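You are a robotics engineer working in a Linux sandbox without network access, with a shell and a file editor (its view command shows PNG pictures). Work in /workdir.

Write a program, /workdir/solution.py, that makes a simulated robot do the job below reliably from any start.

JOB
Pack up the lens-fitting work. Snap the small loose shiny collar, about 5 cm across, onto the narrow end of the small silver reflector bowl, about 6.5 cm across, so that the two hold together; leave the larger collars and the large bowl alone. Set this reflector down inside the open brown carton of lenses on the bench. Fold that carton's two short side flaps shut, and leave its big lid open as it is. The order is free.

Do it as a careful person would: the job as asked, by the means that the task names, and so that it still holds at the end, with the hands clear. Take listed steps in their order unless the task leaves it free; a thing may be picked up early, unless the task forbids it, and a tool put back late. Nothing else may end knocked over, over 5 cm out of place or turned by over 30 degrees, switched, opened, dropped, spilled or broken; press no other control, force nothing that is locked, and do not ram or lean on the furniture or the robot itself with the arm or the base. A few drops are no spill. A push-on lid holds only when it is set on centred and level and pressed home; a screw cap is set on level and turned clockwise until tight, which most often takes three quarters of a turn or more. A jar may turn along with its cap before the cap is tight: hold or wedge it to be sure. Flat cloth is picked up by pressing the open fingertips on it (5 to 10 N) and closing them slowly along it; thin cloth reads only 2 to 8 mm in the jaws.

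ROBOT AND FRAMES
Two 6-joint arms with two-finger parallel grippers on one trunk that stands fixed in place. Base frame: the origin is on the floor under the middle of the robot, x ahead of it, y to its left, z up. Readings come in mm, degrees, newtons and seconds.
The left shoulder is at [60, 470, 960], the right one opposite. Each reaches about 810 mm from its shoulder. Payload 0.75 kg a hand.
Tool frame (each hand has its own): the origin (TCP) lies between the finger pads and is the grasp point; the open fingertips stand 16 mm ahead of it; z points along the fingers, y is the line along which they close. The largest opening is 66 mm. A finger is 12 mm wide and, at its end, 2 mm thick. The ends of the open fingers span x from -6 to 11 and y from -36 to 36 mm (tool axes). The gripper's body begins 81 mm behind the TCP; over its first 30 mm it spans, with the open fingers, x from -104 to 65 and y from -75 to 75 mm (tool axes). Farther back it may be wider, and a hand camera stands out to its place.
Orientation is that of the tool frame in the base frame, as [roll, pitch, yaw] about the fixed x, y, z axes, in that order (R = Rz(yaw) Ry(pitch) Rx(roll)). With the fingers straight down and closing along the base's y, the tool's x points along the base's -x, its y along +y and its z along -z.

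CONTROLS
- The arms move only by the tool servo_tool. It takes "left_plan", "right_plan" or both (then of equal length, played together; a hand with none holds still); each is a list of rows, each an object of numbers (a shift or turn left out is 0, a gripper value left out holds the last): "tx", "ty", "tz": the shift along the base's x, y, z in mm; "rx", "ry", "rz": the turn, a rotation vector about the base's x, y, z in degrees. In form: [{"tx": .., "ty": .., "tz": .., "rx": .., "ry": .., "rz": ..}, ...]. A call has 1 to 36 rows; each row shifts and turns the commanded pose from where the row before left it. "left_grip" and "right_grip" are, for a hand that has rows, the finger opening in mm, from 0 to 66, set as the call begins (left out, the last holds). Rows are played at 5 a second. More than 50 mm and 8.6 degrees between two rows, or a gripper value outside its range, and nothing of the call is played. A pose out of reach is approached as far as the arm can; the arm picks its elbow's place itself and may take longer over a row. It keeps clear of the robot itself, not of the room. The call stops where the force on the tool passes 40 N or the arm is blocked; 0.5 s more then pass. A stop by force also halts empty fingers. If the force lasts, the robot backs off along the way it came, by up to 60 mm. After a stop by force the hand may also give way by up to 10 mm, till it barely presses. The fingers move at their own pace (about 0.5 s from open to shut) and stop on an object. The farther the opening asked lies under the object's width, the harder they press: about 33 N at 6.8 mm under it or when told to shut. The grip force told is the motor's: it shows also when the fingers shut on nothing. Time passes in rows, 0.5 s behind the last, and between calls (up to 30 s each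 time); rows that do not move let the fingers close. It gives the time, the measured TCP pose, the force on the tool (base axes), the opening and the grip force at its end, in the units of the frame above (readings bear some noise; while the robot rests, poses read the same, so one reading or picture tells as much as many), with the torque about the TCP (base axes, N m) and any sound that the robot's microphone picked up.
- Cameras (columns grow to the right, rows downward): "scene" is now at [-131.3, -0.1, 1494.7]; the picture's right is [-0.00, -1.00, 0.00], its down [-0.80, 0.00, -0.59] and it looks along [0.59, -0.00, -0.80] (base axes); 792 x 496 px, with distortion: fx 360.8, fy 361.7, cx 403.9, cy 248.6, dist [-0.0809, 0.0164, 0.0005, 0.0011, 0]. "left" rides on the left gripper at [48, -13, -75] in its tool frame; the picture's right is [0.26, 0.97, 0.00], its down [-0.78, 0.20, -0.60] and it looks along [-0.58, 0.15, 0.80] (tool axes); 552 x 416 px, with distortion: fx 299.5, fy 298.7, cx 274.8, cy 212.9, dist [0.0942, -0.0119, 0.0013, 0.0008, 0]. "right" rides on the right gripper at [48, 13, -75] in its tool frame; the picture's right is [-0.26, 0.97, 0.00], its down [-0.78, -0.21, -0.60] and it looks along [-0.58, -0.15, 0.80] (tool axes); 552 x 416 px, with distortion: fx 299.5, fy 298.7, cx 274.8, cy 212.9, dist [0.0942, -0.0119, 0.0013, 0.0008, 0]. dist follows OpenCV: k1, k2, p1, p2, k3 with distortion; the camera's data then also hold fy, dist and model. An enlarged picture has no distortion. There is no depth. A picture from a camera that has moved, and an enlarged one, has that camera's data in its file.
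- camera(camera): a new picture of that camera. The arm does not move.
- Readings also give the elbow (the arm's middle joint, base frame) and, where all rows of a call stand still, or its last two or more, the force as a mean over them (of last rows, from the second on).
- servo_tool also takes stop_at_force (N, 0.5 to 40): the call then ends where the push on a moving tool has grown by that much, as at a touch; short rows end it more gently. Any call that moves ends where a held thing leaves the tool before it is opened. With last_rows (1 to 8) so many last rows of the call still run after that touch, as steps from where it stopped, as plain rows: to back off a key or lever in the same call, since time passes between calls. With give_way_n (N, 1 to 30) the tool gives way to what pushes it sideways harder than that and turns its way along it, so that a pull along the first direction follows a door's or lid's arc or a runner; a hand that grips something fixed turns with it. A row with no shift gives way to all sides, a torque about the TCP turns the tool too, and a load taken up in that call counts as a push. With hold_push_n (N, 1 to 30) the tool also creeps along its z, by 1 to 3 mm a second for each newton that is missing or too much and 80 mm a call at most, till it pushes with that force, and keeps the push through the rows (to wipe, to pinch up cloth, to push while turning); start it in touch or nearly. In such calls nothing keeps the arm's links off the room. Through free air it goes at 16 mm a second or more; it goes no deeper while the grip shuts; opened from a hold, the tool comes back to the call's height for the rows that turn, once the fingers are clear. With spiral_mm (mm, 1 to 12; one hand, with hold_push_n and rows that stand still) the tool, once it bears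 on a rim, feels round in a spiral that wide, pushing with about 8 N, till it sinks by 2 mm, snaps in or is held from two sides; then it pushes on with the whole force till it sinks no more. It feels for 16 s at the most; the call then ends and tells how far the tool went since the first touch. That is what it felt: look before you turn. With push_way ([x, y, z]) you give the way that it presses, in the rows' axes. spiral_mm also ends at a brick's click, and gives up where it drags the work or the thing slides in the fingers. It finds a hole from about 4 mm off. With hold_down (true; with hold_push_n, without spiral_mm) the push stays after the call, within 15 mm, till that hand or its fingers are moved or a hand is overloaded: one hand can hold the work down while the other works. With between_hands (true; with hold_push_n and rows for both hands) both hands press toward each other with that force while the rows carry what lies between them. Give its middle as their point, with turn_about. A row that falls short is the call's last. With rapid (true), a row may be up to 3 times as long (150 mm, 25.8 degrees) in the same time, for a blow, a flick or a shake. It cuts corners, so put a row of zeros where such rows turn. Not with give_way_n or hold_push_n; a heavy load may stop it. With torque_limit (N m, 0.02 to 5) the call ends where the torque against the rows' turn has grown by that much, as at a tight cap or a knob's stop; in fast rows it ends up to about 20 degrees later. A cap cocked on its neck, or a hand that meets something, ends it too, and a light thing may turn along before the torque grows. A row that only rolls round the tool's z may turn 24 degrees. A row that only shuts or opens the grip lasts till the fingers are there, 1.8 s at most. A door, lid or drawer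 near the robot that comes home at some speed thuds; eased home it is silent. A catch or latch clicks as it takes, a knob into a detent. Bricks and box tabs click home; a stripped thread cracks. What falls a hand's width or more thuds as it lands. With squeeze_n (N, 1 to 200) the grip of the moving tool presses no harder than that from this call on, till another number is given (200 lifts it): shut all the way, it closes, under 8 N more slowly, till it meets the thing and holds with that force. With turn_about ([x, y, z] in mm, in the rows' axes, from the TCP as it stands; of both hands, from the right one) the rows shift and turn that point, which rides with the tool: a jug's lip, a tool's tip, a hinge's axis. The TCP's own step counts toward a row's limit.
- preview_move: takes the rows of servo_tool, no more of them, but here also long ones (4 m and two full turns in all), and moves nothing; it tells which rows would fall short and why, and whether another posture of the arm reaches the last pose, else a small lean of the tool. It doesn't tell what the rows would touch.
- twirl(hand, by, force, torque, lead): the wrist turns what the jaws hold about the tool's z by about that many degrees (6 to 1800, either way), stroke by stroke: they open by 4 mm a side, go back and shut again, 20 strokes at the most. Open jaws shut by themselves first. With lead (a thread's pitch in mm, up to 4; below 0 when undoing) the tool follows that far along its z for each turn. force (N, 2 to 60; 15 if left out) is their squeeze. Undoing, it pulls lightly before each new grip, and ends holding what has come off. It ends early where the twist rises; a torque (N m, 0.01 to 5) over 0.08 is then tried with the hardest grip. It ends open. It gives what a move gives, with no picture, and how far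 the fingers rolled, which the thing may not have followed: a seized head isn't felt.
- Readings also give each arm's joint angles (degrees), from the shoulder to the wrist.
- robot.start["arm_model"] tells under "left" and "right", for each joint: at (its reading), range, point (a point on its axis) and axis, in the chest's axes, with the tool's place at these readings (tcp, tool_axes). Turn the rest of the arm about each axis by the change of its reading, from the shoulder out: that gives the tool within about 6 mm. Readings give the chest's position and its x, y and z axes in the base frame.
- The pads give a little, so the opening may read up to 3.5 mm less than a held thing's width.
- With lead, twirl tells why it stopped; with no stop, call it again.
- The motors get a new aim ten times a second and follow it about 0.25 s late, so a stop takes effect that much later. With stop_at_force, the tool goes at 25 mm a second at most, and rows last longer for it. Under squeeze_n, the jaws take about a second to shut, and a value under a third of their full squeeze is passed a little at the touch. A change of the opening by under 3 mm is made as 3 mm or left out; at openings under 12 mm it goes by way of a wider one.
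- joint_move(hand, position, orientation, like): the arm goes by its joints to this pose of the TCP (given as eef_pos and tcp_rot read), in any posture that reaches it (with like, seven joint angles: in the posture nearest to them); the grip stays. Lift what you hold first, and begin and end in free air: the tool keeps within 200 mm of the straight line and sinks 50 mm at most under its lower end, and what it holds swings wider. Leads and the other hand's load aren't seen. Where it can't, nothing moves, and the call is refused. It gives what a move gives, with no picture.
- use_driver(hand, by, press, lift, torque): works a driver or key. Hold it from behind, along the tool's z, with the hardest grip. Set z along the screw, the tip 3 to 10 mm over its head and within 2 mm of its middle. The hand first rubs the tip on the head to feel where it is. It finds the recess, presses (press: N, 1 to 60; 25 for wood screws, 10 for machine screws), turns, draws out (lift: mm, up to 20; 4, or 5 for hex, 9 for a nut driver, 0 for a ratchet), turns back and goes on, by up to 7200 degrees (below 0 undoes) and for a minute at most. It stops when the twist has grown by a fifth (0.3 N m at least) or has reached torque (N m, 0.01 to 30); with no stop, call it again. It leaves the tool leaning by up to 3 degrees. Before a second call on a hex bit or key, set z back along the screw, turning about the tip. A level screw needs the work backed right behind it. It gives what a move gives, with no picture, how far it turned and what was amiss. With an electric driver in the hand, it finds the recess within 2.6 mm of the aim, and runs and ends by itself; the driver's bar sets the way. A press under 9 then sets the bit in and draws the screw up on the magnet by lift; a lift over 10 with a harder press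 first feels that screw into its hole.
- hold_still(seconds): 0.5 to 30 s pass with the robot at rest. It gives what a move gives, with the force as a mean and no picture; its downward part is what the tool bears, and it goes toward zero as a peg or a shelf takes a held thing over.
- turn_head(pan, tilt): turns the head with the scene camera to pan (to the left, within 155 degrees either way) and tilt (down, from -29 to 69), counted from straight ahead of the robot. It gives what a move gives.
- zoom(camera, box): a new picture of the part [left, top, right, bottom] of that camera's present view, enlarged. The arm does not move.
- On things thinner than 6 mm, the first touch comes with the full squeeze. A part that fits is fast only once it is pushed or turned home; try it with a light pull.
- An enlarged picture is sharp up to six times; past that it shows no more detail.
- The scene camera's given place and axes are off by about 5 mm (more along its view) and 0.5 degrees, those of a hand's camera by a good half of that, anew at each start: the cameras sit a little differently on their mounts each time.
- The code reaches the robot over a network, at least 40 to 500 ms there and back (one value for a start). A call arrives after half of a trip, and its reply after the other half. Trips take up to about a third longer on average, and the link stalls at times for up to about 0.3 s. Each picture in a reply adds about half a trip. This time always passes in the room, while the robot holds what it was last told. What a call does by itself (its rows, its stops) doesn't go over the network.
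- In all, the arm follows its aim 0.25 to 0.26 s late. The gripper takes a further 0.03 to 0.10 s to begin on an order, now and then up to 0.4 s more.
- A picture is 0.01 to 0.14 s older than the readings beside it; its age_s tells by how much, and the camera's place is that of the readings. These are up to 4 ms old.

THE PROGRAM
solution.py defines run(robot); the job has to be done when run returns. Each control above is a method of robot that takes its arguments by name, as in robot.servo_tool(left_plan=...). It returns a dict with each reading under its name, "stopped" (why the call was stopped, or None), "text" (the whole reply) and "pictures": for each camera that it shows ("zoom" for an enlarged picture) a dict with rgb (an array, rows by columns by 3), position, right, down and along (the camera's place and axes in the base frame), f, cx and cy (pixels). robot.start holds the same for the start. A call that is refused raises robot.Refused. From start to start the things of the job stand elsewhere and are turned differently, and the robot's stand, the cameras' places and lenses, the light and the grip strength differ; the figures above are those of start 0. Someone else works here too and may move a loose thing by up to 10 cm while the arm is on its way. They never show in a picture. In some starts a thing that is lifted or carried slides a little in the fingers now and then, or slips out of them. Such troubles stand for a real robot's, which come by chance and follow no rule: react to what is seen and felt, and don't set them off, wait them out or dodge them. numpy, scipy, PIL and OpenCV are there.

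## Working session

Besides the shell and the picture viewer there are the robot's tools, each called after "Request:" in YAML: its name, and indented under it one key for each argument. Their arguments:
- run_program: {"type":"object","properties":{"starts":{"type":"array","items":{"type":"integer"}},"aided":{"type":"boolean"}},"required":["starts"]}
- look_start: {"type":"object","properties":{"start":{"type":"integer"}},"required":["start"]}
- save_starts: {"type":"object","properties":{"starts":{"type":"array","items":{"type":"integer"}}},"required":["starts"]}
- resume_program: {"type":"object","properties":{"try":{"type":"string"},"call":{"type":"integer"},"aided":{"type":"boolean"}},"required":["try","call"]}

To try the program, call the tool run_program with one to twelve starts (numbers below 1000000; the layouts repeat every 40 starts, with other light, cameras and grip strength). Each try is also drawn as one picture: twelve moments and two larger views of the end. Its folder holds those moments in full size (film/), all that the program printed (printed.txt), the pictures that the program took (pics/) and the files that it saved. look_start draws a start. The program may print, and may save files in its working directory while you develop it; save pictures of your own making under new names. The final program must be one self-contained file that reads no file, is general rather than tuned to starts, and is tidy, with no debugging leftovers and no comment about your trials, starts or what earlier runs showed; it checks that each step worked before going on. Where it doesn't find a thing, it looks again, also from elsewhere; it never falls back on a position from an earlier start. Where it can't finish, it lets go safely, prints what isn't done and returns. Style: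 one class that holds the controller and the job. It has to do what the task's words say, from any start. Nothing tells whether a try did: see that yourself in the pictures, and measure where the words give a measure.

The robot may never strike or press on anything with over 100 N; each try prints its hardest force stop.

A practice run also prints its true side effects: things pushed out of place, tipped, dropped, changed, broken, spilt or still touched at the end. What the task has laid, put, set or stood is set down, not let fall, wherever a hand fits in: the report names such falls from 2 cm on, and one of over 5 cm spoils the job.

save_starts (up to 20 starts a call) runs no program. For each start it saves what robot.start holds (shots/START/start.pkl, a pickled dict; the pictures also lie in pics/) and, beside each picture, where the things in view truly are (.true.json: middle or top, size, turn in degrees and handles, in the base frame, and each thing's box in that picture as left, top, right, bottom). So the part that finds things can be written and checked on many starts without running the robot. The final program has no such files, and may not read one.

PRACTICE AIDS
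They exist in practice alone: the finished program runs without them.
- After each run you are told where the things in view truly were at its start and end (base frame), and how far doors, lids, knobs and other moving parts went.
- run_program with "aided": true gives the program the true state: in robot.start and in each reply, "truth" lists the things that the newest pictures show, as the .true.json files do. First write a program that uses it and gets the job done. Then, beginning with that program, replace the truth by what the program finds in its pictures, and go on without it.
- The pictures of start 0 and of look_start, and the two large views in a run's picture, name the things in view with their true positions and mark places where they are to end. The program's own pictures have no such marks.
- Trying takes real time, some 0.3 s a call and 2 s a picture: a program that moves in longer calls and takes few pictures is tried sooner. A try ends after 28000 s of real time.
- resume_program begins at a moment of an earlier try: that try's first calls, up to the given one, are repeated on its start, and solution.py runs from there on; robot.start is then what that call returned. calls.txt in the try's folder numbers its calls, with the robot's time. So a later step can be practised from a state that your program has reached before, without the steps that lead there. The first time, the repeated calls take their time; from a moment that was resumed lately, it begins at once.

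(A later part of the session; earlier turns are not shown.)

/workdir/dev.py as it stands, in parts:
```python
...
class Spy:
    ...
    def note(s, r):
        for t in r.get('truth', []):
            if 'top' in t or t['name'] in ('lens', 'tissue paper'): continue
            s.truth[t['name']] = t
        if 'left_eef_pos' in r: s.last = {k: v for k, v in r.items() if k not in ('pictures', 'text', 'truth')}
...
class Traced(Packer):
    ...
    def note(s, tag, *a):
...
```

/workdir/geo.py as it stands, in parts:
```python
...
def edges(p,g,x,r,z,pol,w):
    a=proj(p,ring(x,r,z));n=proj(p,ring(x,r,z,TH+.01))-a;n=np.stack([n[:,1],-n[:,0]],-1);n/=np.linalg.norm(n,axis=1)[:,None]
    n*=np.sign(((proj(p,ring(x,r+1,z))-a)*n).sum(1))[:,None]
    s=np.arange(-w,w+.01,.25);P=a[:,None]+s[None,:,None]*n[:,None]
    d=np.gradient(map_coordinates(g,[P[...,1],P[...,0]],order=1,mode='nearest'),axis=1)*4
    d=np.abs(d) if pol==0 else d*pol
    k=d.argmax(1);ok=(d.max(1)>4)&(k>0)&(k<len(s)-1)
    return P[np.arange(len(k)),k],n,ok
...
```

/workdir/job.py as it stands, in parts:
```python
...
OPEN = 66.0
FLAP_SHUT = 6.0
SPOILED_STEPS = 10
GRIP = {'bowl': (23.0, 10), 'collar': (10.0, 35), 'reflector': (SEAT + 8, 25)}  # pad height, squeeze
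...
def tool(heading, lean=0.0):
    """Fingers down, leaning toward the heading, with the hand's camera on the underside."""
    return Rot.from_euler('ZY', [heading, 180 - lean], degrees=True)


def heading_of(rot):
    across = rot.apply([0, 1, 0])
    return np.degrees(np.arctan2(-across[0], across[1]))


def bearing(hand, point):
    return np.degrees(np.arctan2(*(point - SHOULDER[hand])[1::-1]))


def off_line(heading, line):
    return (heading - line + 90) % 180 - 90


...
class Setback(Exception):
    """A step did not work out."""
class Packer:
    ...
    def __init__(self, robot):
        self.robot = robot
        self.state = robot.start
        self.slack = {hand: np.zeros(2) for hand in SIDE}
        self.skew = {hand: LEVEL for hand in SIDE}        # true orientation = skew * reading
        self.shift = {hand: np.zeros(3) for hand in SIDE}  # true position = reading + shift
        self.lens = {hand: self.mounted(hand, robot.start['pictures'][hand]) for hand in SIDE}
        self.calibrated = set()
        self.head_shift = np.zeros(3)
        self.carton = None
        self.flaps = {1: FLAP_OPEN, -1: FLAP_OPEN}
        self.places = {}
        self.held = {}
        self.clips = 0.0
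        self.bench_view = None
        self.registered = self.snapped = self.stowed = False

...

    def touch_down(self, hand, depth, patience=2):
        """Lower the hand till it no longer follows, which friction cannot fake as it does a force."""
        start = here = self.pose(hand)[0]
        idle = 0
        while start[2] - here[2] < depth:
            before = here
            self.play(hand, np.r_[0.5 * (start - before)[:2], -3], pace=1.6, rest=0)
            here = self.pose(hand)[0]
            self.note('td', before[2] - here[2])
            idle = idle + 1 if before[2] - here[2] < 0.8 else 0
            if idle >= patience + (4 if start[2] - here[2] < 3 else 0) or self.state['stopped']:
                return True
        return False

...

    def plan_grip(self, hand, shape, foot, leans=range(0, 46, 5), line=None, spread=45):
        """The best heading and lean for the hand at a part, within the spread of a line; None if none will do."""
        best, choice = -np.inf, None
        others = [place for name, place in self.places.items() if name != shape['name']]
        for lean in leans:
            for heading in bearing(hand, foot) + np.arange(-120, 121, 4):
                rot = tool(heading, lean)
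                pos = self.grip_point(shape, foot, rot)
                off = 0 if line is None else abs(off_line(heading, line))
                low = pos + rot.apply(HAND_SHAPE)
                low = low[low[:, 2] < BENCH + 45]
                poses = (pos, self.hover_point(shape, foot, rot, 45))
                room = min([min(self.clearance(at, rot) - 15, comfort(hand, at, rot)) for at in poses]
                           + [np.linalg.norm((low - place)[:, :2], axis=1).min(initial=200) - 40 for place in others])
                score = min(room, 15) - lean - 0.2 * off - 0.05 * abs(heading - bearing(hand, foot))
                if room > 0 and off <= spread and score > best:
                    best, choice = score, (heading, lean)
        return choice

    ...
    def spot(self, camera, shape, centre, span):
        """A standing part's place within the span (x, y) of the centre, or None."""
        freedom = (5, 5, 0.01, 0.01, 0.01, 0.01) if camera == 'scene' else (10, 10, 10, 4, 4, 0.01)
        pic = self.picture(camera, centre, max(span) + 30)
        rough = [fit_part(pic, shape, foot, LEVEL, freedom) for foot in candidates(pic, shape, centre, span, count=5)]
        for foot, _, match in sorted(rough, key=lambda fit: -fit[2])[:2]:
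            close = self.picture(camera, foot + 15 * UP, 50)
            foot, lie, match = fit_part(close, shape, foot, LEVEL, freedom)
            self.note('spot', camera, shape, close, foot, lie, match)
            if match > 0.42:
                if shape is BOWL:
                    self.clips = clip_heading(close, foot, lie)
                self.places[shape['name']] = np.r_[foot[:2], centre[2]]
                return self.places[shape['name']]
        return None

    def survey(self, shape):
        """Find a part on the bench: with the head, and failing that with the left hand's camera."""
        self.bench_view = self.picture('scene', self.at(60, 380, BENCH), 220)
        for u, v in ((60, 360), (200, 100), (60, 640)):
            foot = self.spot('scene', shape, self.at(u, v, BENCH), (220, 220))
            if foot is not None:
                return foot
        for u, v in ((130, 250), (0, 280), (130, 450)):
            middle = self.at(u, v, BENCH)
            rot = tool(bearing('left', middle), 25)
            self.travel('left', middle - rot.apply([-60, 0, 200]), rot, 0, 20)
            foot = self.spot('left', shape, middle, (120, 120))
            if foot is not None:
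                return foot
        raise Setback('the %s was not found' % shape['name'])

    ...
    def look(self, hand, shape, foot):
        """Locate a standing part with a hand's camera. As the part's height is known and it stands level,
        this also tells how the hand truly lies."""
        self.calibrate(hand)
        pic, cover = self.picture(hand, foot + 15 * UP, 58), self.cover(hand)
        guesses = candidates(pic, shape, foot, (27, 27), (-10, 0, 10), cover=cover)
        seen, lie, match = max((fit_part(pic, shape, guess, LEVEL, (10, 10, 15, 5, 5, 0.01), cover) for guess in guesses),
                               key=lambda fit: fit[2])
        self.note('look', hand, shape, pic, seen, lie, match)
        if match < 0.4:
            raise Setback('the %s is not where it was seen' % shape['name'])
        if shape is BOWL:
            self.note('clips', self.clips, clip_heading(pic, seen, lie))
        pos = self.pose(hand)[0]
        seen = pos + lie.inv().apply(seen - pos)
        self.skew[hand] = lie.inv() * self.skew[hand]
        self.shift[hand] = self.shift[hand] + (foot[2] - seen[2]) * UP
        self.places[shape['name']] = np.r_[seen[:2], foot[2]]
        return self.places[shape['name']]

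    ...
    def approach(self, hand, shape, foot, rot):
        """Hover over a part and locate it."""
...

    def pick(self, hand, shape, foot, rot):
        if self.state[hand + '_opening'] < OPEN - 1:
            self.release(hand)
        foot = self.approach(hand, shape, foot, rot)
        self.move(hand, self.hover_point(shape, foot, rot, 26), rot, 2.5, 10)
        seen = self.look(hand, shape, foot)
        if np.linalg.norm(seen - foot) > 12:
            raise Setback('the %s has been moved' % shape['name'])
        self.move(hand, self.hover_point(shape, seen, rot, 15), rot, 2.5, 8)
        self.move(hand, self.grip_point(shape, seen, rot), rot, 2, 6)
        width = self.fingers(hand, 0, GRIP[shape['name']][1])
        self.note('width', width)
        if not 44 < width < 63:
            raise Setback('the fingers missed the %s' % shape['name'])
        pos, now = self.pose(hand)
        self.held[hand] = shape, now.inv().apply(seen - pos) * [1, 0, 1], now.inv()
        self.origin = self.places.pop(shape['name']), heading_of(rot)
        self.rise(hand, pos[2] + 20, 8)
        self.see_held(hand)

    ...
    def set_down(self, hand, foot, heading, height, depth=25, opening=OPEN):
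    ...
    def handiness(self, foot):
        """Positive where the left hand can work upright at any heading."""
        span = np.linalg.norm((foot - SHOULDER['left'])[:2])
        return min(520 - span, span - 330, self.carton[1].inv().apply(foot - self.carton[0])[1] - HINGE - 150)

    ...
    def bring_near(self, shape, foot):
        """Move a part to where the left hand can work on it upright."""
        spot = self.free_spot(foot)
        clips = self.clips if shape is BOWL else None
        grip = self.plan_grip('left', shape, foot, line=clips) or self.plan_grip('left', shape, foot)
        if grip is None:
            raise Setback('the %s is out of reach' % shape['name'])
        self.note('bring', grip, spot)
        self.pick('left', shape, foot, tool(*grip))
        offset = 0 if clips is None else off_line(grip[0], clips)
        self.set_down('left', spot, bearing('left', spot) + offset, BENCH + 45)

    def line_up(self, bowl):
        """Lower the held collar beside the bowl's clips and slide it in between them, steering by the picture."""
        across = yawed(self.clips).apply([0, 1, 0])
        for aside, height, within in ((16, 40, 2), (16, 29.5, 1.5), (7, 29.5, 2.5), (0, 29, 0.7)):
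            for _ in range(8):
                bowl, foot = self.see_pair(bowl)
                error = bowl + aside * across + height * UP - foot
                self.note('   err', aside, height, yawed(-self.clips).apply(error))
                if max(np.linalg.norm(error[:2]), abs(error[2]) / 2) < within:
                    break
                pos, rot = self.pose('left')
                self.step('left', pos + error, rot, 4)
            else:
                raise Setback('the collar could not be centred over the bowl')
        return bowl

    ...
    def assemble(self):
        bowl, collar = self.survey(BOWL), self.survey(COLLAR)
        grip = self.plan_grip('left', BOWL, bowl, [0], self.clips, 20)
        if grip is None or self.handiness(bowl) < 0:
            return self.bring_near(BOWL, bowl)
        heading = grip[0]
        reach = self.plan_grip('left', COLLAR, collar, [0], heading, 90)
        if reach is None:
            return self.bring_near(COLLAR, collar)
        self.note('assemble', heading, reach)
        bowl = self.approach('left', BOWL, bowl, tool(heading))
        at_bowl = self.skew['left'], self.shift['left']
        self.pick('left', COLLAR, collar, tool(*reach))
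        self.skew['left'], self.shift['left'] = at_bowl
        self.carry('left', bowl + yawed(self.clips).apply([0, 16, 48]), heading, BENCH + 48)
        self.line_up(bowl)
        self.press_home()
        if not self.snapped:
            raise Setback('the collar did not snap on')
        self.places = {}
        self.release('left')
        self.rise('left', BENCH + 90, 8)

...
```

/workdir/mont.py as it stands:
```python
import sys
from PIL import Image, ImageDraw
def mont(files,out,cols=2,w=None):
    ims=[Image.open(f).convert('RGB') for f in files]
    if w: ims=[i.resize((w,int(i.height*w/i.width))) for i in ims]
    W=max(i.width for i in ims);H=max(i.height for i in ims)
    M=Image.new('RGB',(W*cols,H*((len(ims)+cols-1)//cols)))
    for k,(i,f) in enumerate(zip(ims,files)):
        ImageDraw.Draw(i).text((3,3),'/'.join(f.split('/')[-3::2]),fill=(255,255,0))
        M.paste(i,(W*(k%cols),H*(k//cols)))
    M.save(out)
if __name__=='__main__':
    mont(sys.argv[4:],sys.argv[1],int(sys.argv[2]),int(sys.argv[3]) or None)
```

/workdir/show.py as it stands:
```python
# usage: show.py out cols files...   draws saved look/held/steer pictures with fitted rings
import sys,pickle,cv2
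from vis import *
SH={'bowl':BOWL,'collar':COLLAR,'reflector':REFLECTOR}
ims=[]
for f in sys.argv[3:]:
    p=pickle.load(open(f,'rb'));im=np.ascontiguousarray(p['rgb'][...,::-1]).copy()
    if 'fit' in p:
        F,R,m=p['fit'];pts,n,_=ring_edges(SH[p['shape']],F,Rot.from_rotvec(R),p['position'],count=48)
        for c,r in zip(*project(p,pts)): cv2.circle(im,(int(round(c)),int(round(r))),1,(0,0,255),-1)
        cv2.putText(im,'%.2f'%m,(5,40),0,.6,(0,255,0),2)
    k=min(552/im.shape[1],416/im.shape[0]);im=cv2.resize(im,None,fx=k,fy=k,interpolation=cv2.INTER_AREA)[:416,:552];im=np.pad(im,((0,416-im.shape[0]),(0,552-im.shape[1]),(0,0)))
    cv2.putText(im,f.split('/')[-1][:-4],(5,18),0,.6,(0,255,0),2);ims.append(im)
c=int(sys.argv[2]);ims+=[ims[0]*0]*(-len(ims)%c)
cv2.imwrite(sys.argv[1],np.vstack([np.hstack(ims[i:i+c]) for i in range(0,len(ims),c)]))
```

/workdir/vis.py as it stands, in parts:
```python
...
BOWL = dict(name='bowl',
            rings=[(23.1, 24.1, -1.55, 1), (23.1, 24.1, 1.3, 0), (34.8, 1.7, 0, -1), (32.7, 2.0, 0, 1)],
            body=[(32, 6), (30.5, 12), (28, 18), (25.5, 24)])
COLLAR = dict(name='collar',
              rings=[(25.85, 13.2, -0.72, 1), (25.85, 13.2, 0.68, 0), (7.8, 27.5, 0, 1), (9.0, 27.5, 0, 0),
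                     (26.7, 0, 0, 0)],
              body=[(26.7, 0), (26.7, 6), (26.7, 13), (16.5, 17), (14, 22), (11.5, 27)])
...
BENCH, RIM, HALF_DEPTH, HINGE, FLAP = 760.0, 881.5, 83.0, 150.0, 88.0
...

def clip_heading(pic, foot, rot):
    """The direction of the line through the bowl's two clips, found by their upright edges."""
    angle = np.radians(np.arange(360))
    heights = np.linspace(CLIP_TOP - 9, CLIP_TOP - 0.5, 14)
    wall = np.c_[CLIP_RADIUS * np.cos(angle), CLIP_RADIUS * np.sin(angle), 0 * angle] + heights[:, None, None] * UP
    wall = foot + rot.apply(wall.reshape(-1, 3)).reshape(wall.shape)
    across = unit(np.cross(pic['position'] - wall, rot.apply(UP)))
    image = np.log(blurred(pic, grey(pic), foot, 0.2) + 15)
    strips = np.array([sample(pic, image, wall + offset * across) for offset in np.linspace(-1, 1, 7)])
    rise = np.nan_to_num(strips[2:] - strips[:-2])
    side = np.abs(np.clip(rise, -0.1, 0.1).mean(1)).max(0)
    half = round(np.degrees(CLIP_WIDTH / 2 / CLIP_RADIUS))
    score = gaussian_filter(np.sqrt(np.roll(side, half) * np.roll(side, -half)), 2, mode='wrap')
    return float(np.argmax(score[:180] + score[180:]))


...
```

```bash
cd /workdir && python3 - <<'EOF'
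v=open('vis.py').read()
v=v.replace('''def clip_heading(pic, foot, rot):
    """The direction of the line through the bowl's two clips, found by their upright edges."""''','''def clip_evidence(pic, foot, rot):
    """For each heading from 0 to 179 degrees, how well the upright edges of the bowl's two clips fit it."""''')
v=v.replace("    return float(np.argmax(score[:180] + score[180:]))","    return score[:180] + score[180:]")
open('vis.py','w').write(v)
s=open('job.py').read()
s=s.replace("        self.clips = 0.0\n","        self.clips, self.clip_votes = 0.0, np.zeros(180)\n")
s=s.replace('''                if shape is BOWL:
                    self.clips = clip_heading(close, foot, lie)
''','''                if shape is BOWL:
                    self.clip_votes[:] = 0
                    self.see_clips(close, foot, lie)
''')
s=s.replace('''            self.note('clips', self.clips, clip_heading(pic, seen, lie))
''','''            self.see_clips(pic, seen, lie)
''')
s=s.replace('''    def survey(self, shape):''','''    def see_clips(self, pic, foot, lie):
        self.clip_votes += clip_evidence(pic, foot, lie)
        self.clips = float(np.argmax(self.clip_votes))
        self.note('clips', self.clips)

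    def survey(self, shape):''')
s=s.replace('''    def pick(self, hand, shape, foot, rot):''','''    def approach_bowl(self, foot, leans, spread):
        """Hover over the bowl with the fingers clear of its clips; gives its place and the hand's turn, or None."""
        for _ in range(3):
            grip = self.plan_grip('left', BOWL, foot, leans, self.clips, spread)
            if grip is None:
                break
            foot = self.approach('left', BOWL, foot, tool(*grip))
            if abs(off_line(grip[0], self.clips)) <= spread + 8:
                return foot, tool(*grip)
        return None

    def pick(self, hand, shape, foot, rot):''')
a=s.index("        clips = self.clips if shape is BOWL else None");b=s.index("    def line_up(")
s=s[:a]+'''        grip = self.plan_grip('left', shape, foot)
        if grip is None:
            raise Setback('the %s is out of reach' % shape['name'])
        foot, rot = shape is BOWL and self.approach_bowl(foot, LEANS, 50) or (foot, tool(*grip))
        self.note('bring', heading_of(rot), spot)
        self.pick('left', shape, foot, rot)
        offset = off_line(heading_of(rot), self.clips) if shape is BOWL else 0
        self.set_down('left', spot, bearing('left', spot) + offset, BENCH + 45)

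'''+s[b:]
a=s.index("        grip = self.plan_grip('left', BOWL, bowl, [0], self.clips, 20)");b=s.index("        at_bowl = ")
s=s[:a]+'''        if self.plan_grip('left', COLLAR, collar, [0]) is None:
            return self.bring_near(COLLAR, collar)
        over = self.handiness(bowl) > 0 and self.approach_bowl(bowl, [0], 15)
        if not over:
            return self.bring_near(BOWL, bowl)
        bowl, heading = over[0], heading_of(over[1])
        reach = self.plan_grip('left', COLLAR, collar, [0], heading, 90)
        self.note('assemble', heading, reach)
'''+s[b:]
s=s.replace("leans=range(0, 46, 5)","leans=LEANS").replace("FLAP_SHUT = 6.0\n","LEANS = range(0, 46, 5)\nFLAP_SHUT = 6.0\n")
s=s.replace("def touch_down(self, hand, depth, patience=2)","def touch_down(self, hand, depth, patience=3)")
s=s.replace("((16, 40, 2), (16, 29.5, 1.5), (7, 29.5, 2.5), (0, 29, 0.7))","((16, 36, 2), (16, 30, 1.5), (7, 29.5, 2.5), (0, 29, 0.7))")
open('job.py','w').write(s)
EOF
cat vis.py job.py dev.py > solution.py && python3 -c "import solution"
```

```text
(no output)
```

Request:
run_program:
  starts: [2,16,27,33]
  aided: true

```text
start 2: the program ran to its end; ended at 257 s after 190 calls; force stops 0; side effects: bowl is still touched; picture: runs/019_start2/film.png
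truly, at the start (base frame, mm): reflector bowl middle [563.0, 169.0, 776.0], turned -139.0 degrees; lens carton top [412.0, -118.0, 764.0], turned -90.0 degrees; right dust flap middle [378.0, -305.0, 870.0], turned to 196.1 degrees (shut 0.0, open 190.0); left dust flap middle [445.0, 71.0, 869.0], turned to 193.4 degrees (shut 0.0, open 190.0); lens carton lid middle [280.0, -94.0, 819.0], turned to 232.2 degrees (shut 0.0, open 190.0); electric screwdriver middle [476.0, -455.0, 1085.0], turned -60.0 degrees; lens middle [383.0, 10.0, 777.0], turned -22.0 degrees; lens middle [355.0, -184.0, 790.0], turned -83.0 degrees; lens middle [382.0, 9.0, 774.0], turned -54.0 degrees; lens middle [357.0, -184.0, 787.0], turned -76.0 degrees; lens middle [385.0, 9.0, 771.0], turned -63.0 degrees; lens middle [357.0, -185.0, 784.0], turned -87.0 degrees; lens middle [385.0, 10.0, 768.0], turned -42.0 degrees; lens carton middle [412.0, -117.0, 820.0], turned -100.0 degrees; lens middle [355.0, -183.0, 781.0], turned -23.0 degrees; lens middle [365.0, -135.0, 787.0], turned -73.0 degrees
truly, at the end (base frame, mm): reflector bowl middle [487.0, 342.0, 919.0], turned -152.0 degrees; lens carton top [412.0, -118.0, 764.0], turned -90.0 degrees; right dust flap middle [378.0, -304.0, 870.0], turned to 196.7 degrees (shut 0.0, open 190.0); left dust flap middle [430.0, -12.0, 880.0], turned to -0.0 degrees (shut 0.0, open 190.0); tissue paper middle [460.0, 206.0, 762.0], its own corners [[451.0, 203.0, 764.0], [456.0, 197.0, 760.0], [469.0, 209.0, 760.0], [463.0, 215.0, 760.0]], 100% lying open; reflector collar middle [410.0, 210.0, 774.0], turned -90.0 degrees; right direction switch middle [454.0, -468.0, 1143.0], slid to -0.0 (shut 0.0, open 10.0); electric screwdriver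 middle [476.0, -455.0, 1085.0], turned -60.0 degrees; large reflector collar middle [662.0, 433.0, 780.0], turned -28.0 degrees; right start lever middle [488.0, -476.0, 1057.0], turned to -0.0 degrees (shut 0.0, open 4.0); large reflector collar middle [518.0, 552.0, 780.0], turned -22.0 degrees; right torque collar middle [475.0, -455.0, 971.0], turned to 60.0 degrees (shut 0.0, open 200.0); right driver bit middle [475.0, -455.0, 917.0], turned to -0.0 degrees (shut 0.0, open 360.0); large reflector bowl middle [582.0, 628.0, 782.0], turned -42.0 degrees; tissue paper middle [414.0, -365.0, 762.0], its own corners [[374.0, -346.0, 762.0], [395.0, -405.0, 762.0], [453.0, -383.0, 762.0], [432.0, -325.0, 762.0]], 100% lying open; lens middle [355.0, -183.0, 790.0], turned -83.0 degrees
truly, parts that move: right dust flap turns from 0 (shut) to 190 (open) degrees: 196.1 at the start, 196.1 to 196.7 on the way, 196.7 at the end; left dust flap turns from 0 (shut) to 190 (open) degrees: 193.4 at the start, -0 to 193.4 on the way, -0 at the end; lens carton lid turns from 0 (shut) to 190 (open) degrees: 232.2 at the start, 232.2 to 232.7 on the way, 232.7 at the end; right torque collar turns from 0 (shut) to 200 (open) degrees: 60 at the start, 60 to 60 on the way, 60 at the end; right driver bit turns from 0 (shut) to 360 (open) degrees: -0 at the start, -0 to -0 on the way, -0 at the end; right direction switch slides from 0 (shut) to 10 (open) mm: -0 at the start, -0 to -0 on the way, -0 at the end; right start lever turns from 0 (shut) to 4 (open) degrees: -0 at the start, -0 to -0 on the way, -0 at the end
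Setback: the bowl was not found
Setback: the bowl was not found
Setback: the bowl was not found
head [5.8 7.  0. ] flaps {1: 4.0, -1: 195.0} skew [array([-1.7,  3.1, -0. ]), array([0., 0., 0.])] {'left': array([ 0.,  0., -1.]), 'right': array([0., 0., 0.])}

start 16: the program ran to its end; ended at 405 s after 254 calls; force stops 0; side effects: none; picture: runs/019_start16/film.png
truly, at the start (base frame, mm): reflector bowl middle [545.0, 430.0, 776.0], turned 5.0 degrees; lens carton top [412.0, -18.0, 764.0], turned -90.0 degrees; right dust flap middle [378.0, -205.0, 870.0], turned to 196.1 degrees (shut 0.0, open 190.0); left dust flap middle [445.0, 171.0, 869.0], turned to 193.4 degrees (shut 0.0, open 190.0); lens carton lid middle [280.0, 6.0, 819.0], turned to 232.2 degrees (shut 0.0, open 190.0); lens middle [355.0, -84.0, 790.0], turned -83.0 degrees; lens middle [357.0, -84.0, 787.0], turned -76.0 degrees; lens middle [365.0, -35.0, 787.0], turned -73.0 degrees; lens middle [357.0, -85.0, 784.0], turned -87.0 degrees; lens middle [365.0, -37.0, 784.0], turned -78.0 degrees; lens middle [355.0, -84.0, 781.0], turned -23.0 degrees; lens carton middle [412.0, -18.0, 820.0], turned -100.0 degrees; lens middle [356.0, -85.0, 778.0], turned -66.0 degrees; lens middle [366.0, -35.0, 781.0], turned -77.0 degrees; lens middle [365.0, -36.0, 778.0], turned -4.0 degrees; lens middle [339.0, -129.0, 779.0], turned -59.0 degrees
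truly, at the end (base frame, mm): reflector bowl middle [430.0, -61.0, 809.0], turned -151.0 degrees; lens carton top [413.0, -18.0, 764.0], turned -90.0 degrees; right dust flap middle [393.0, -122.0, 882.0], turned to -0.0 degrees (shut 0.0, open 190.0); left dust flap middle [431.0, 88.0, 880.0], turned to -0.0 degrees (shut 0.0, open 190.0); right direction switch middle [454.0, -368.0, 1143.0], slid to -0.0 (shut 0.0, open 10.0); electric screwdriver middle [476.0, -355.0, 1085.0], turned -60.0 degrees; right start lever middle [488.0, -376.0, 1057.0], turned to -0.0 degrees (shut 0.0, open 4.0); right torque collar middle [475.0, -355.0, 971.0], turned to 60.0 degrees (shut 0.0, open 200.0); right driver bit middle [474.0, -355.0, 917.0], turned to -0.0 degrees (shut 0.0, open 360.0); tissue paper middle [414.0, -265.0, 762.0], its own corners [[374.0, -246.0, 762.0], [395.0, -305.0, 762.0], [453.0, -283.0, 762.0], [432.0, -225.0, 762.0]], 100% lying open; tissue paper middle [460.0, 306.0, 762.0], its own corners [[451.0, 303.0, 764.0], [456.0, 297.0, 760.0], [469.0, 308.0, 760.0], [463.0, 315.0, 760.0]], 100% lying open; lens middle [340.0, -128.0, 779.0], turned -60.0 degrees; lens middle [340.0, -131.0, 776.0], turned -60.0 degrees; lens middle [338.0, -131.0, 773.0], turned -82.0 degrees; lens middle [339.0, -131.0, 770.0], turned -88.0 degrees
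truly, parts that move: right dust flap turns from 0 (shut) to 190 (open) degrees: 196.1 at the start, -0 to 197.2 on the way, -0 at the end; left dust flap turns from 0 (shut) to 190 (open) degrees: 193.4 at the start, -0 to 193.4 on the way, -0 at the end; lens carton lid turns from 0 (shut) to 190 (open) degrees: 232.2 at the start, 232.2 to 232.9 on the way, 232.9 at the end; right direction switch slides from 0 (shut) to 10 (open) mm: -0 at the start, -0 to -0 on the way, -0 at the end; right torque collar turns from 0 (shut) to 200 (open) degrees: 60 at the start, 60 to 60 on the way, 60 at the end; right driver bit turns from 0 (shut) to 360 (open) degrees: -0 at the start, -0 to -0 on the way, -0 at the end; right start lever turns from 0 (shut) to 4 (open) degrees: -0 at the start, -0 to -0 on the way, -0 at the end
head [12.8 13.3  0. ] flaps {1: 2.0, -1: 0.0} skew [array([-3.,  0., -0.]), array([ 0.5, -0.6, -0. ])] {'left': array([ 0. ,  0. , -1.1]), 'right': array([-0.8, -0.6,  3.6])}

start 27: the program ran to its end; ended at 430 s after 299 calls; force stops 1, the hardest at 40 N; side effects: none; picture: runs/019_start27/film.png
truly, at the start (base frame, mm): reflector bowl middle [604.0, 317.0, 776.0], turned 47.0 degrees; lens carton top [512.0, -118.0, 764.0], turned -90.0 degrees; right dust flap middle [478.0, -305.0, 870.0], turned to 196.1 degrees (shut 0.0, open 190.0); left dust flap middle [545.0, 71.0, 869.0], turned to 193.4 degrees (shut 0.0, open 190.0); lens carton lid middle [380.0, -94.0, 819.0], turned to 232.2 degrees (shut 0.0, open 190.0); tuck flap middle [313.0, -83.0, 754.0], turned to 38.0 degrees (shut 0.0, open 100.0); lens carton middle [512.0, -118.0, 820.0], turned -100.0 degrees; tissue paper middle [484.0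, -100.0, 786.0], its own corners [[460.0, -70.0, 779.0], [457.0, -125.0, 792.0], [507.0, -127.0, 796.0], [510.0, -72.0, 780.0]], 100% lying open; tissue paper middle [520.0, -160.0, 793.0], its own corners [[477.0, -144.0, 793.0], [494.0, -198.0, 792.0], [562.0, -176.0, 791.0], [545.0, -122.0, 793.0]], 100% lying open; tissue paper middle [520.0, -210.0, 790.0], its own corners [[475.0, -186.0, 798.0], [481.0, -232.0, 770.0], [565.0, -235.0, 785.0], [559.0, -179.0, 788.0]], 92% lying open; tissue paper middle [523.0, -216.0, 794.0], its own corners [[487.0, -186.0, 799.0], [480.0, -237.0, 788.0], [559.0, -242.0, 778.0], [566.0, -196.0, 800.0]], 94% lying open; tissue paper middle [537.0, -75.0, 786.0], its own corners [[494.0, -37.0, 784.0], [488.0, -97.0, 800.0], [581.0, -113.0, 790.0], [588.0, -49.0, 785.0]], 96% lying open; tissue paper middle [544.0, -76.0, 790.0], its own corners [[539.0, -25.0, 788.0], [492.0, -73.0, 790.0], [550.0, -125.0, 793.0], [596.0, -80.0, 785.0]], 99% lying open; lens middle [561.0, -151.0, 790.0], turned -21.0 degrees; lens middle [561.0, -154.0, 787.0], turned -67.0 degrees; tissue paper middle [538.0, -70.0, 782.0], its own corners [[482.0, -57.0, 778.0], [513.0, -116.0, 799.0], [595.0, -85.0, 784.0], [564.0, -21.0, 774.0]], 99% lying open
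truly, at the end (base frame, mm): reflector bowl middle [545.0, 389.0, 776.0], turned -27.0 degrees; right dust flap middle [478.0, -304.0, 870.0], turned to 196.9 degrees (shut 0.0, open 190.0); left dust flap middle [531.0, -12.0, 880.0], turned to -0.0 degrees (shut 0.0, open 190.0); reflector collar middle [545.0, 389.0, 799.0], turned -97.0 degrees; tissue paper middle [560.0, 206.0, 762.0], its own corners [[551.0, 203.0, 764.0], [556.0, 197.0, 760.0], [569.0, 208.0, 760.0], [563.0, 215.0, 760.0]], 100% lying open; large reflector collar middle [762.0, 433.0, 780.0], turned -28.0 degrees; large reflector collar middle [618.0, 552.0, 780.0], turned -22.0 degrees; large reflector collar middle [788.0, 522.0, 780.0], turned -42.0 degrees; right direction switch middle [554.0, -468.0, 1143.0], slid to -0.0 (shut 0.0, open 10.0); large reflector bowl middle [682.0, 628.0, 782.0], turned -42.0 degrees; electric screwdriver middle [576.0, -455.0, 1085.0], turned -60.0 degrees; right torque collar middle [575.0, -455.0, 971.0], turned to 60.0 degrees (shut 0.0, open 200.0); right driver bit middle [574.0, -455.0, 917.0], turned to -0.0 degrees (shut 0.0, open 360.0); lens middle [586.0, -10.0, 768.0], turned -52.0 degrees; lens middle [588.0, -9.0, 765.0], turned -77.0 degrees; tissue paper middle [513.0, -365.0, 762.0], its own corners [[474.0, -346.0, 762.0], [495.0, -405.0, 762.0], [553.0, -383.0, 762.0], [532.0, -325.0, 762.0]], 100% lying open
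truly, parts that move: right dust flap turns from 0 (shut) to 190 (open) degrees: 196.1 at the start, 196.1 to 196.9 on the way, 196.9 at the end; left dust flap turns from 0 (shut) to 190 (open) degrees: 193.4 at the start, -0 to 193.4 on the way, -0 at the end; lens carton lid turns from 0 (shut) to 190 (open) degrees: 232.2 at the start, 232.2 to 232.8 on the way, 232.8 at the end; tuck flap turns from 0 (shut) to 100 (open) degrees: 38 at the start, 38 to 38 on the way, 38 at the end; right direction switch slides from 0 (shut) to 10 (open) mm: -0 at the start, -0 to -0 on the way, -0 at the end; right torque collar turns from 0 (shut) to 200 (open) degrees: 60 at the start, 60 to 60 on the way, 60 at the end; right driver bit turns from 0 (shut) to 360 (open) degrees: -0 at the start, -0 to -0 on the way, -0 at the end
Setback: the collar did not snap on
  #192 STOP stopped in row 1 (left hand): the force on the tool passed its limit at 40 N (the readings
Setback: the left hand could not get to where it was sent
Setback: the reflector was not found
head [ 5.2 13.2  0. ] flaps {1: 2.0, -1: 200.0} skew [array([ 2.4, -1.4, -0. ]), array([0., 0., 0.])] {'left': array([ 0. ,  0. , -0.9]), 'right': array([0., 0., 0.])}

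start 33: the program ran to its end; ended at 174 s after 110 calls; force stops 0; side effects: none; picture: runs/019_start33/film.png
truly, at the start (base frame, mm): reflector bowl middle [609.0, 271.0, 776.0], turned -18.0 degrees; lens carton top [462.0, -168.0, 764.0], turned -90.0 degrees; right dust flap middle [428.0, -355.0, 870.0], turned to 196.1 degrees (shut 0.0, open 190.0); left dust flap middle [495.0, 21.0, 869.0], turned to 193.4 degrees (shut 0.0, open 190.0); lens carton lid middle [330.0, -144.0, 819.0], turned to 232.2 degrees (shut 0.0, open 190.0); lens middle [405.0, -234.0, 790.0], turned -83.0 degrees; lens middle [415.0, -185.0, 787.0], turned -73.0 degrees; lens middle [407.0, -234.0, 787.0], turned -76.0 degrees; lens middle [415.0, -187.0, 784.0], turned -78.0 degrees; lens middle [407.0, -235.0, 784.0], turned -87.0 degrees; lens carton middle [462.0, -168.0, 820.0], turned -100.0 degrees; lens middle [405.0, -234.0, 781.0], turned -23.0 degrees; tissue paper middle [434.0, -150.0, 786.0], its own corners [[410.0, -120.0, 779.0], [407.0, -175.0, 792.0], [457.0, -177.0, 796.0], [460.0, -122.0, 780.0]], 100% lying open; tuck flap middle [263.0, -133.0, 754.0], turned to 38.0 degrees (shut 0.0, open 100.0); tissue paper middle [470.0, -210.0, 793.0], its own corners [[427.0, -194.0, 793.0], [444.0, -248.0, 792.0], [512.0, -226.0, 791.0], [495.0, -172.0, 793.0]], 100% lying open; tissue paper middle [470.0, -260.0, 790.0], its own corners [[425.0, -236.0, 798.0], [431.0, -282.0, 770.0], [515.0, -285.0, 785.0], [509.0, -229.0, 788.0]], 92% lying open
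truly, at the end (base frame, mm): reflector bowl middle [577.0, 312.0, 776.0], turned -22.0 degrees; right dust flap middle [428.0, -355.0, 870.0], turned to 196.8 degrees (shut 0.0, open 190.0); left dust flap middle [480.0, -62.0, 880.0], turned to -0.0 degrees (shut 0.0, open 190.0); large reflector collar middle [712.0, 383.0, 780.0], turned -28.0 degrees; tissue paper middle [510.0, 156.0, 762.0], its own corners [[501.0, 153.0, 764.0], [506.0, 147.0, 760.0], [519.0, 158.0, 760.0], [513.0, 165.0, 760.0]], 100% lying open; large reflector collar middle [568.0, 502.0, 780.0], turned -22.0 degrees; reflector collar middle [460.0, 160.0, 774.0], turned -90.0 degrees; large reflector collar middle [738.0, 472.0, 780.0], turned -42.0 degrees; large reflector bowl middle [632.0, 578.0, 782.0], turned -42.0 degrees; right direction switch middle [504.0, -518.0, 1143.0], slid to -0.0 (shut 0.0, open 10.0); electric screwdriver middle [526.0, -505.0, 1085.0], turned -60.0 degrees; right start lever middle [538.0, -526.0, 1057.0], turned to -0.0 degrees (shut 0.0, open 4.0); right torque collar middle [525.0, -505.0, 971.0], turned to 60.0 degrees (shut 0.0, open 200.0); right driver bit middle [524.0, -505.0, 917.0], turned to -0.0 degrees (shut 0.0, open 360.0); large reflector collar middle [762.0, 629.0, 780.0], turned -60.0 degrees; lens middle [538.0, -59.0, 765.0], turned -77.0 degrees
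truly, parts that move: right dust flap turns from 0 (shut) to 190 (open) degrees: 196.1 at the start, 196.1 to 196.8 on the way, 196.8 at the end; left dust flap turns from 0 (shut) to 190 (open) degrees: 193.4 at the start, -0 to 193.4 on the way, -0 at the end; lens carton lid turns from 0 (shut) to 190 (open) degrees: 232.2 at the start, 232.2 to 232.7 on the way, 232.7 at the end; tuck flap turns from 0 (shut) to 100 (open) degrees: 38 at the start, 38 to 38 on the way, 38 at the end; right direction switch slides from 0 (shut) to 10 (open) mm: -0 at the start, -0 to -0 on the way, -0 at the end; right torque collar turns from 0 (shut) to 200 (open) degrees: 60 at the start, 60 to 60 on the way, 60 at the end; right driver bit turns from 0 (shut) to 360 (open) degrees: -0 at the start, -0 to -0 on the way, -0 at the end; right start lever turns from 0 (shut) to 4 (open) degrees: -0 at the start, -0 to -0 on the way, -0 at the end
Setback: the bowl is not where it was seen
Setback: the left hand could not get to where it was sent
  #110 STOP stopped in row 7 (left hand): the held thing left the tool; the commanded pose is now the 
Setback: the fingers missed the bowl
head [ 2.  -3.2  0. ] flaps {1: 4.0, -1: 195.0} skew [array([-0.5, -1. , -0. ]), array([0., 0., 0.])] {'left': array([0. , 0. , 0.1]), 'right': array([0., 0., 0.])}
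```

```bash
cd /workdir; echo == 2; sed -n '8,200p' runs/019_start2/log.txt | grep -v carton | cut -c1-125 | head -32; echo == 33; sed -n '8,200p' runs/019_start33/log.txt | grep -v carton | cut -c1-160 | head -40
```

```text
== 2
#61 4 spot bowl [564.2 164.1 760. ] [-0. -0.] 0.76 | bowl [[563.0, 169.0, 776.0], -139.0, 0]
#61 clips 41.0
#64 5 spot collar [410.4 206.9 760. ] [-0. -0.] 0.67 | collar [[410.0, 210.0, 774.0], -90.0, 0]
#70 6 look bowl [563.  164.5 762.2] [0.9 0.2] 0.68 | bowl [[563.0, 169.0, 776.0], -139.0, 0]
#70 clips 40.0
#70 bring -7.25 [499.9 267.  760. ]
#75 7 look bowl [563.5 163.4 760.1] [-0.3  0.1] 0.67 | bowl [[563.0, 169.0, 776.0], -139.0, 0]
#75 clips 39.0
#78 8 look bowl [563.6 164.  759.9] [ 0.3 -0.2] 0.72 | bowl [[563.0, 169.0, 776.0], -139.0, 0]
#78 clips 39.0
#87 width 58.1
#89 9 held bowl [565.4 162.7 778.8] [ 0.  -0.3] 0.72 | bowl [[565.0, 168.0, 795.0], -141.0, 0]
3.0 2.3 2.3 2.0 0.3 0.3 0.9 0.7 0.4 0.3 #105 stood [503.3 263.5 756.7]
#122 15 spot bowl [536.7 560.4 760. ] [-0. -0.] 0.30 | bowl [[239.0, 419.0, 1085.0], -137.0, 9]
Setback: the bowl was not found
Setback: the bowl was not found
#176 38 spot bowl [537.  560.6 759.9] [-0.  0.] 0.32 | bowl [[236.0, 420.0, 1097.0], -138.0, 8]
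#177 39 spot bowl [734.  689.4 759.9] [0. 0.] 0.30 | bowl [[236.0, 420.0, 1097.0], -138.0, 8]
Setback: the bowl was not found
head [5.8 7.  0. ] flaps {1: 4.0, -1: 195.0} skew [array([-1.7,  3.1, -0. ]), array([0., 0., 0.])] {'left': array([ 0.,  0., 
== 33
#62 4 spot bowl [608.4 274.3 760. ] [0. 0.] 0.59 | bowl [[609.0, 271.0, 776.0], -18.0, 0]
#62 clips 163.0
#65 5 spot collar [460.7 161.1 760. ] [-0.  0.] 0.52 | collar [[460.0, 160.0, 774.0], -90.0, 0]
#70 6 look bowl [607.  256.8 753.6] [ 2.  -2.5] 0.13 | bowl [[579.0, 319.0, 776.0], -20.0, 0]
Setback: the bowl is not where it was seen
Setback: the left hand could not get to where it was sent
#86 7 spot bowl [577.7 321.9 760. ] [0. 0.] 0.59 | bowl [[579.0, 319.0, 776.0], -20.0, 0]
#86 clips 160.0
#89 8 spot collar [460.7 161.1 760. ] [-0.  0.] 0.51 | collar [[460.0, 160.0, 774.0], -90.0, 0]
#93 9 look bowl [578.7 318.9 760.9] [-0.8  0.1] 0.67 | bowl [[579.0, 319.0, 776.0], -20.0, 0]
#93 clips 161.0
#93 bring -19.97 [509.5 252.1 760. ]
#98 10 look bowl [578.9 319.9 760. ] [ 0.2 -0.1] 0.67 | bowl [[579.0, 319.0, 776.0], -20.0, 0]
#98 clips 161.0
#103 11 look bowl [579.  319.4 760. ] [0.1 1.5] 0.64 | bowl [[579.0, 319.0, 776.0], -20.0, 0]
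#103 clips 161.0
  #110 STOP stopped in row 7 (left hand): the held thing left the tool; the commanded pose is now the 
#110 width 27.9
Setback: the fingers missed the bowl
head [ 2.  -3.2  0. ] flaps {1: 4.0, -1: 195.0} skew [array([-0.5, -1. , -0. ]), array([0., 0., 0.])] {'left': array([0. , 0. , 0.1]), 'right': array([0., 0., 0
```

```bash
cd /workdir && grep -n -A60 'err 7 ' runs/019_start27/log.txt | grep -v 'carton' | cut -d- -f2- | cut -c1-140 | tail -42
```

```text
#241 39 steer bowl [549.4 389.6 760. ] [0. 0.] 0.85 | bowl [[550.0, 387.0, 776.0], -25.0, 0]
#241    err 16 36 [-0.9 -0.8 -4.5]
#243 40 held collar [541.3 375.1 794.3] [0.  0.1] 0.71 | collar [[541.0, 373.0, 808.0], -97.0, 0]
#243 40 steer bowl [549.8 389.5 760. ] [0. 0.] 0.83 | bowl [[550.0, 387.0, 776.0], -25.0, 0]
#243    err 16 36 [-2.4 -0.6  1.7]
#245 41 held collar [543.8 374.3 794.7] [-0.2 -0.2] 0.69 | collar [[543.0, 373.0, 808.0], -97.0, 0]
#245 41 steer bowl [549.8 389.1 760. ] [0. 0.] 0.85 | bowl [[550.0, 387.0, 776.0], -25.0, 0]
#245    err 16 36 [-0.1  0.   1.3]
#246 42 held collar [543.8 374.4 794.7] [-0.1 -0.2] 0.71 | collar [[543.0, 373.0, 808.0], -97.0, 0]
#246 42 steer bowl [549.6 389.1 760. ] [0. 0.] 0.87 | bowl [[550.0, 387.0, 776.0], -25.0, 0]
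#246    err 16 30 [ 0.1  0.2 -4.7]
#248 43 held collar [543.  375.1 790.8] [-0.1 -0.3] 0.72 | collar [[542.0, 374.0, 804.0], -97.0, 0]
#248 43 steer bowl [549.9 389.4 760. ] [0. 0.] 0.85 | bowl [[550.0, 387.0, 776.0], -25.0, 0]
#248    err 16 30 [-1.   0.1 -0.8]
#249 44 held collar [543.  375.1 790.8] [-0.1 -0.1] 0.70 | collar [[542.0, 374.0, 804.0], -97.0, 0]
#249 44 steer bowl [550.1 389.4 760. ] [0. 0.] 0.84 | bowl [[550.0, 387.0, 776.0], -25.0, 0]
1.2 -9.  -1.3]
#251 45 held collar [545.8 382.4 786.9] [0.  0.2] 0.73 | collar [[545.0, 381.0, 800.0], -97.0, 0]
#251 45 steer bowl [549.6 389.4 760. ] [0. 0.] 1.00 | bowl [[550.0, 388.0, 776.0], -26.0, 0]
0.9 -0.9  2.6]
#252 46 held collar [545.9 382.5 787. ] [ 0.1 -0.1] 0.72 | collar [[545.0, 381.0, 801.0], -97.0, 0]
#252 46 steer bowl [549.4 389.3 760. ] [0. 0.] 0.98 | bowl [[550.0, 388.0, 776.0], -26.0, 0]
#252    err 0 29 [-0.7 -7.7  2. ]
#254 47 held collar [548.5 389.5 786.9] [0.2 0.1] 0.74 | collar [[548.0, 388.0, 800.0], -97.0, 0]
#254 47 steer bowl [548.1 389.1 760. ] [0. 0.] 0.93 | bowl [[548.0, 388.0, 776.0], -27.0, 0]
#254    err 0 29 [0.3 0.5 2.1]
#256 48 held collar [548.2 390.  788.3] [0.1 0.8] 0.75 | collar [[548.0, 389.0, 802.0], -97.0, 1]
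#256 48 steer bowl [548.2 390.2 760. ] [0. 0.] 0.84 | bowl [[548.0, 389.0, 776.0], -27.0, 0]
#256    err 0 29 [ 0.1 -0.2  0.7]
#257    press [1.  0.  0.3] [10.7, -1.6, -2.7]
#258    press [ 1.8  0.  -0.7] [15.2, -2.4, -0.6]
#259    press [ 1.9  0.  -1.6] [14.5, -2.5, 0.2]
#260    press [ 1.9  0.1 -2. ] [19.3, -2.5, 3.5]
#261    press [ 2.1  0.2 -2.4] [18.6, -1.9, 4.7]
#262    press [ 1.9  0.2 -2.5] [18.1, -2.5, 7.5]
#263    press [ 1.7  0.3 -2.7] [18.8, -2.9, 9.1]
  #264 heard snap
#264    press [ 1.4  0.1 -3.1] [14.8, -1.7, 10.3]
#278 51 spot reflector [543.9 391.7 760. ] [0. 0.] 0.42 | bowl [[545.0, 389.0, 776.0], -27.0, 0]
#284 55 spot reflector [543.6 391.8 760. ] [0. 0.] 0.42 | bowl [[545.0, 389.0, 776.0], -27.0, 0]
Setback: the reflector was not found
head [ 5.2 13.2  0. ] flaps {1: 2.0, -1: 200.0} skew [array([ 2.4, -1.4, -0. ]), array([0., 0., 0.])] {'left': array([ 0. ,  0. , -0.9]), 'r
```

```bash
cd /workdir && awk '/Setback: the collar did not/{f=1} {if(!f)a[NR]=$0; else if(c++<8)print "> "$0} END{for(i=1;i<=NR;i++) if(i in a) n=i; for(i=n-19;i<=n;i++) print a[i]}' runs/019_start27/log.txt | cut -c1-200; sed -n '72,84p' runs/019_start33/calls.txt | tr '\n' ';'; python3 mont.py v/a.png 3 550 $(ls runs/019_start33/film/*.png | tail -6) && python3 show.py v/b.png 3 runs/019_start2/09_held*.pkl runs/019_start27/51_spot*.pkl runs/019_start33/11_look*.pkl; ls runs/019_start33/film | tail -6 | tr '\n' ' '
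```

```text
> Setback: the collar did not snap on
> 3.2 3.8 2.8 0.9 0.0 0.1 0.6 #191 stood [509.7 212.2 759.8]
>   #192 STOP stopped in row 1 (left hand): the force on the tool passed its limit at 40 N (the readings
> Setback: the left hand could not get to where it was sent
> #207 carton [ 509.2 -111.1  881.5] -8.8 {1: 2.0, -1: 200.0} 0.67 | l [-0.0] r [196.9]
> #210 28 spot bowl [549.4 390.1 760. ] [0. 0.] 0.41 | bowl [[550.0, 387.0, 776.0], -25.0, 0]
> #211 29 spot bowl [778.3 443.4 760. ] [-0.  0.] 0.32 | bowl [[550.0, 387.0, 776.0], -25.0, 0]
> #216 32 spot bowl [549.6 390.1 760. ] [0. 0.] 0.42 | bowl [[550.0, 387.0, 776.0], -25.0, 0]
#160    err 0 29 [ 0.7 -8.1  0.9]
#162 27 held collar [569.8 393.4 788.7] [-0.7 -0.8] 0.74 | collar [[569.0, 392.0, 802.0], -90.0, 1]
#162 27 steer bowl [569.3 392.9 760. ] [0. 0.] 0.88 | bowl [[569.0, 392.0, 776.0], -13.0, 0]
#162    err 0 29 [0.4 0.6 0.3]
#163    press [0.3 0.5 0.4] [-2.9, 0.2, -2.2]
#164    press [2.2 0.5 0.3] [13.4, -1.7, 0.8]
#165    press [2.5 0.6 0. ] [18.2, -1.9, 3.9]
#166    press [ 2.   0.4 -0.4] [19.3, -1.7, 7.9]
#167    press [ 1.6  0.8 -1.1] [20.3, -1.9, 7.7]
#168    press [ 1.5  0.8 -1.2] [18.7, -1.5, 9.1]
#169    press [ 1.4  0.9 -1.4] [18.4, -0.9, 10.7]
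#170    press [ 1.4  0.9 -1.6] [15.8, 0.1, 13.3]
#171    press [ 1.6  0.9 -1.6] [15.6, 0.9, 16.9]
#172    press [ 1.6  0.9 -1.6] [14.3, 0.2, 18.2]
#173    press [ 1.6  0.9 -1.7] [14.3, 2.0, 20.6]
#174    press [ 1.6  0.9 -1.7] [14.0, 2.5, 21.9]
#175    press [ 1.6  0.9 -1.8] [13.7, 2.1, 24.6]
#176    press [ 1.7  1.  -2. ] [12.0, 2.0, 28.0]
#177    press [ 1.7  1.2 -2.3] [10.4, 3.6, 31.3]
#178    press [ 1.8  0.9 -3. ] [11.3, 4.0, 31.4]
72 121.6 s servo_tool;73 122.4 s servo_tool;74 123.3 s servo_tool;75 124.3 s servo_tool;76 125.3 s servo_tool;77 126.2 s servo_tool;78 127.1 s servo_tool;79 128.0 s servo_tool;80 128.9 s servo_tool;81 129.8 s servo_tool;82 134.7 s servo_tool;83 134.8 s zoom;84 135.4 s zoom;06_84s.png 07_96s.png 08_120s.png 09_135s.png 10_158s.png 11_174s.png Traceback (most recent call last):
  File "/workdir/show.py", line 9, in <module>
    F,R,m=p['fit'];pts,n,_=ring_edges(SH[p['shape']],F,Rot.from_rotvec(R),p['position'],count=48)
                           ~~~~~~~~~~^^^^^^^^^^^^^^^^^^^^^^^^^^^^^^^^^^^^^^^^^^^^^^^^^^^^^^^^^^^^
TypeError: ring_edges() got an unexpected keyword argument 'count'
```

View /workdir/v/b.png

```text
The path /workdir/v/b.png does not exist. Please provide a valid path.
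```

```bash
cd /workdir && sed -i 's/pts,n,_=ring_edges(SH\[p\[.shape.\]\],F,Rot.from_rotvec(R),p\[.position.\],count=48)/pts=ring_edges(SH[p["shape"]],F,Rot.from_rotvec(R),p["position"],spacing=4)[0]/' show.py && python3 show.py v/b.png 3 runs/019_start2/09_held*.pkl runs/019_start27/51_spot*.pkl runs/019_start27/28_spot*.pkl; grep -n 'err\|held' runs/019_start27/log.txt | sed -n '1,24p' | cut -c1-120
```

```text
21:#89 9 held bowl [602.1 321.4 770.9] [0.9 0.4] 0.70 | bowl [[602.0, 318.0, 788.0], 45.0, 1]
35:#144 19 held collar [510.3 213.6 773.3] [0.5 0.1] 0.73 | collar [[509.0, 210.0, 787.0], -90.0, 0]
36:#151 20 held collar [566.1 380.  802.5] [-0.2 -0.4] 0.69 | collar [[565.0, 379.0, 816.0], -90.0, 0]
38:#151    err 16 36 [ 0.2  0.9 -6.5]
39:#153 21 held collar [567.2 378.3 797.9] [-0.7 -0.8] 0.71 | collar [[567.0, 377.0, 811.0], -90.0, 1]
41:#153    err 16 36 [ 1.9 -0.5 -1.9]
42:#154 22 held collar [567.2 378.3 797.9] [-0.5 -0.8] 0.71 | collar [[567.0, 377.0, 811.0], -90.0, 1]
44:#154    err 16 30 [ 1.8 -0.5 -7.9]
45:#156 23 held collar [565.2 378.8 791.4] [-0.5 -0.6] 0.71 | collar [[565.0, 377.0, 805.0], -90.0, 1]
47:#156    err 16 30 [-0.4 -0.8 -1.4]
48:#157 24 held collar [565.2 378.8 791.3] [-0.6 -0.7] 0.73 | collar [[564.0, 377.0, 804.0], -90.0, 1]
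50:#157    err 7 29.5 [-0.6 -9.8 -1.8]
51:#159 25 held collar [567.8 386.2 788.2] [-0.7 -0.6] 0.74 | collar [[567.0, 385.0, 802.0], -90.0, 1]
53:#159    err 7 29.5 [ 0.5 -1.2  1.3]
54:#160 26 held collar [567.9 386.3 788.1] [-0.5 -0.7] 0.74 | collar [[568.0, 385.0, 802.0], -90.0, 1]
56:#160    err 0 29 [ 0.7 -8.1  0.9]
57:#162 27 held collar [569.8 393.4 788.7] [-0.7 -0.8] 0.74 | collar [[569.0, 392.0, 802.0], -90.0, 1]
59:#162    err 0 29 [0.4 0.6 0.3]
92:#235 37 held collar [506.2 212.6 770.8] [0.2 0.9] 0.73 | collar [[506.0, 209.0, 785.0], -91.0, 1]
93:#239 38 held collar [542.8 373.1 809.3] [-0.2  0.1] 0.67 | collar [[543.0, 372.0, 823.0], -97.0, 1]
95:#239    err 16 36 [  0.   -1.4 -13.3]
96:#241 39 held collar [542.3 374.3 800.5] [-0.2 -0. ] 0.69 | collar [[542.0, 373.0, 814.0], -97.0, 1]
98:#241    err 16 36 [-0.9 -0.8 -4.5]
99:#243 40 held collar [541.3 375.1 794.3] [0.  0.1] 0.71 | collar [[541.0, 373.0, 808.0], -97.0, 0]
```

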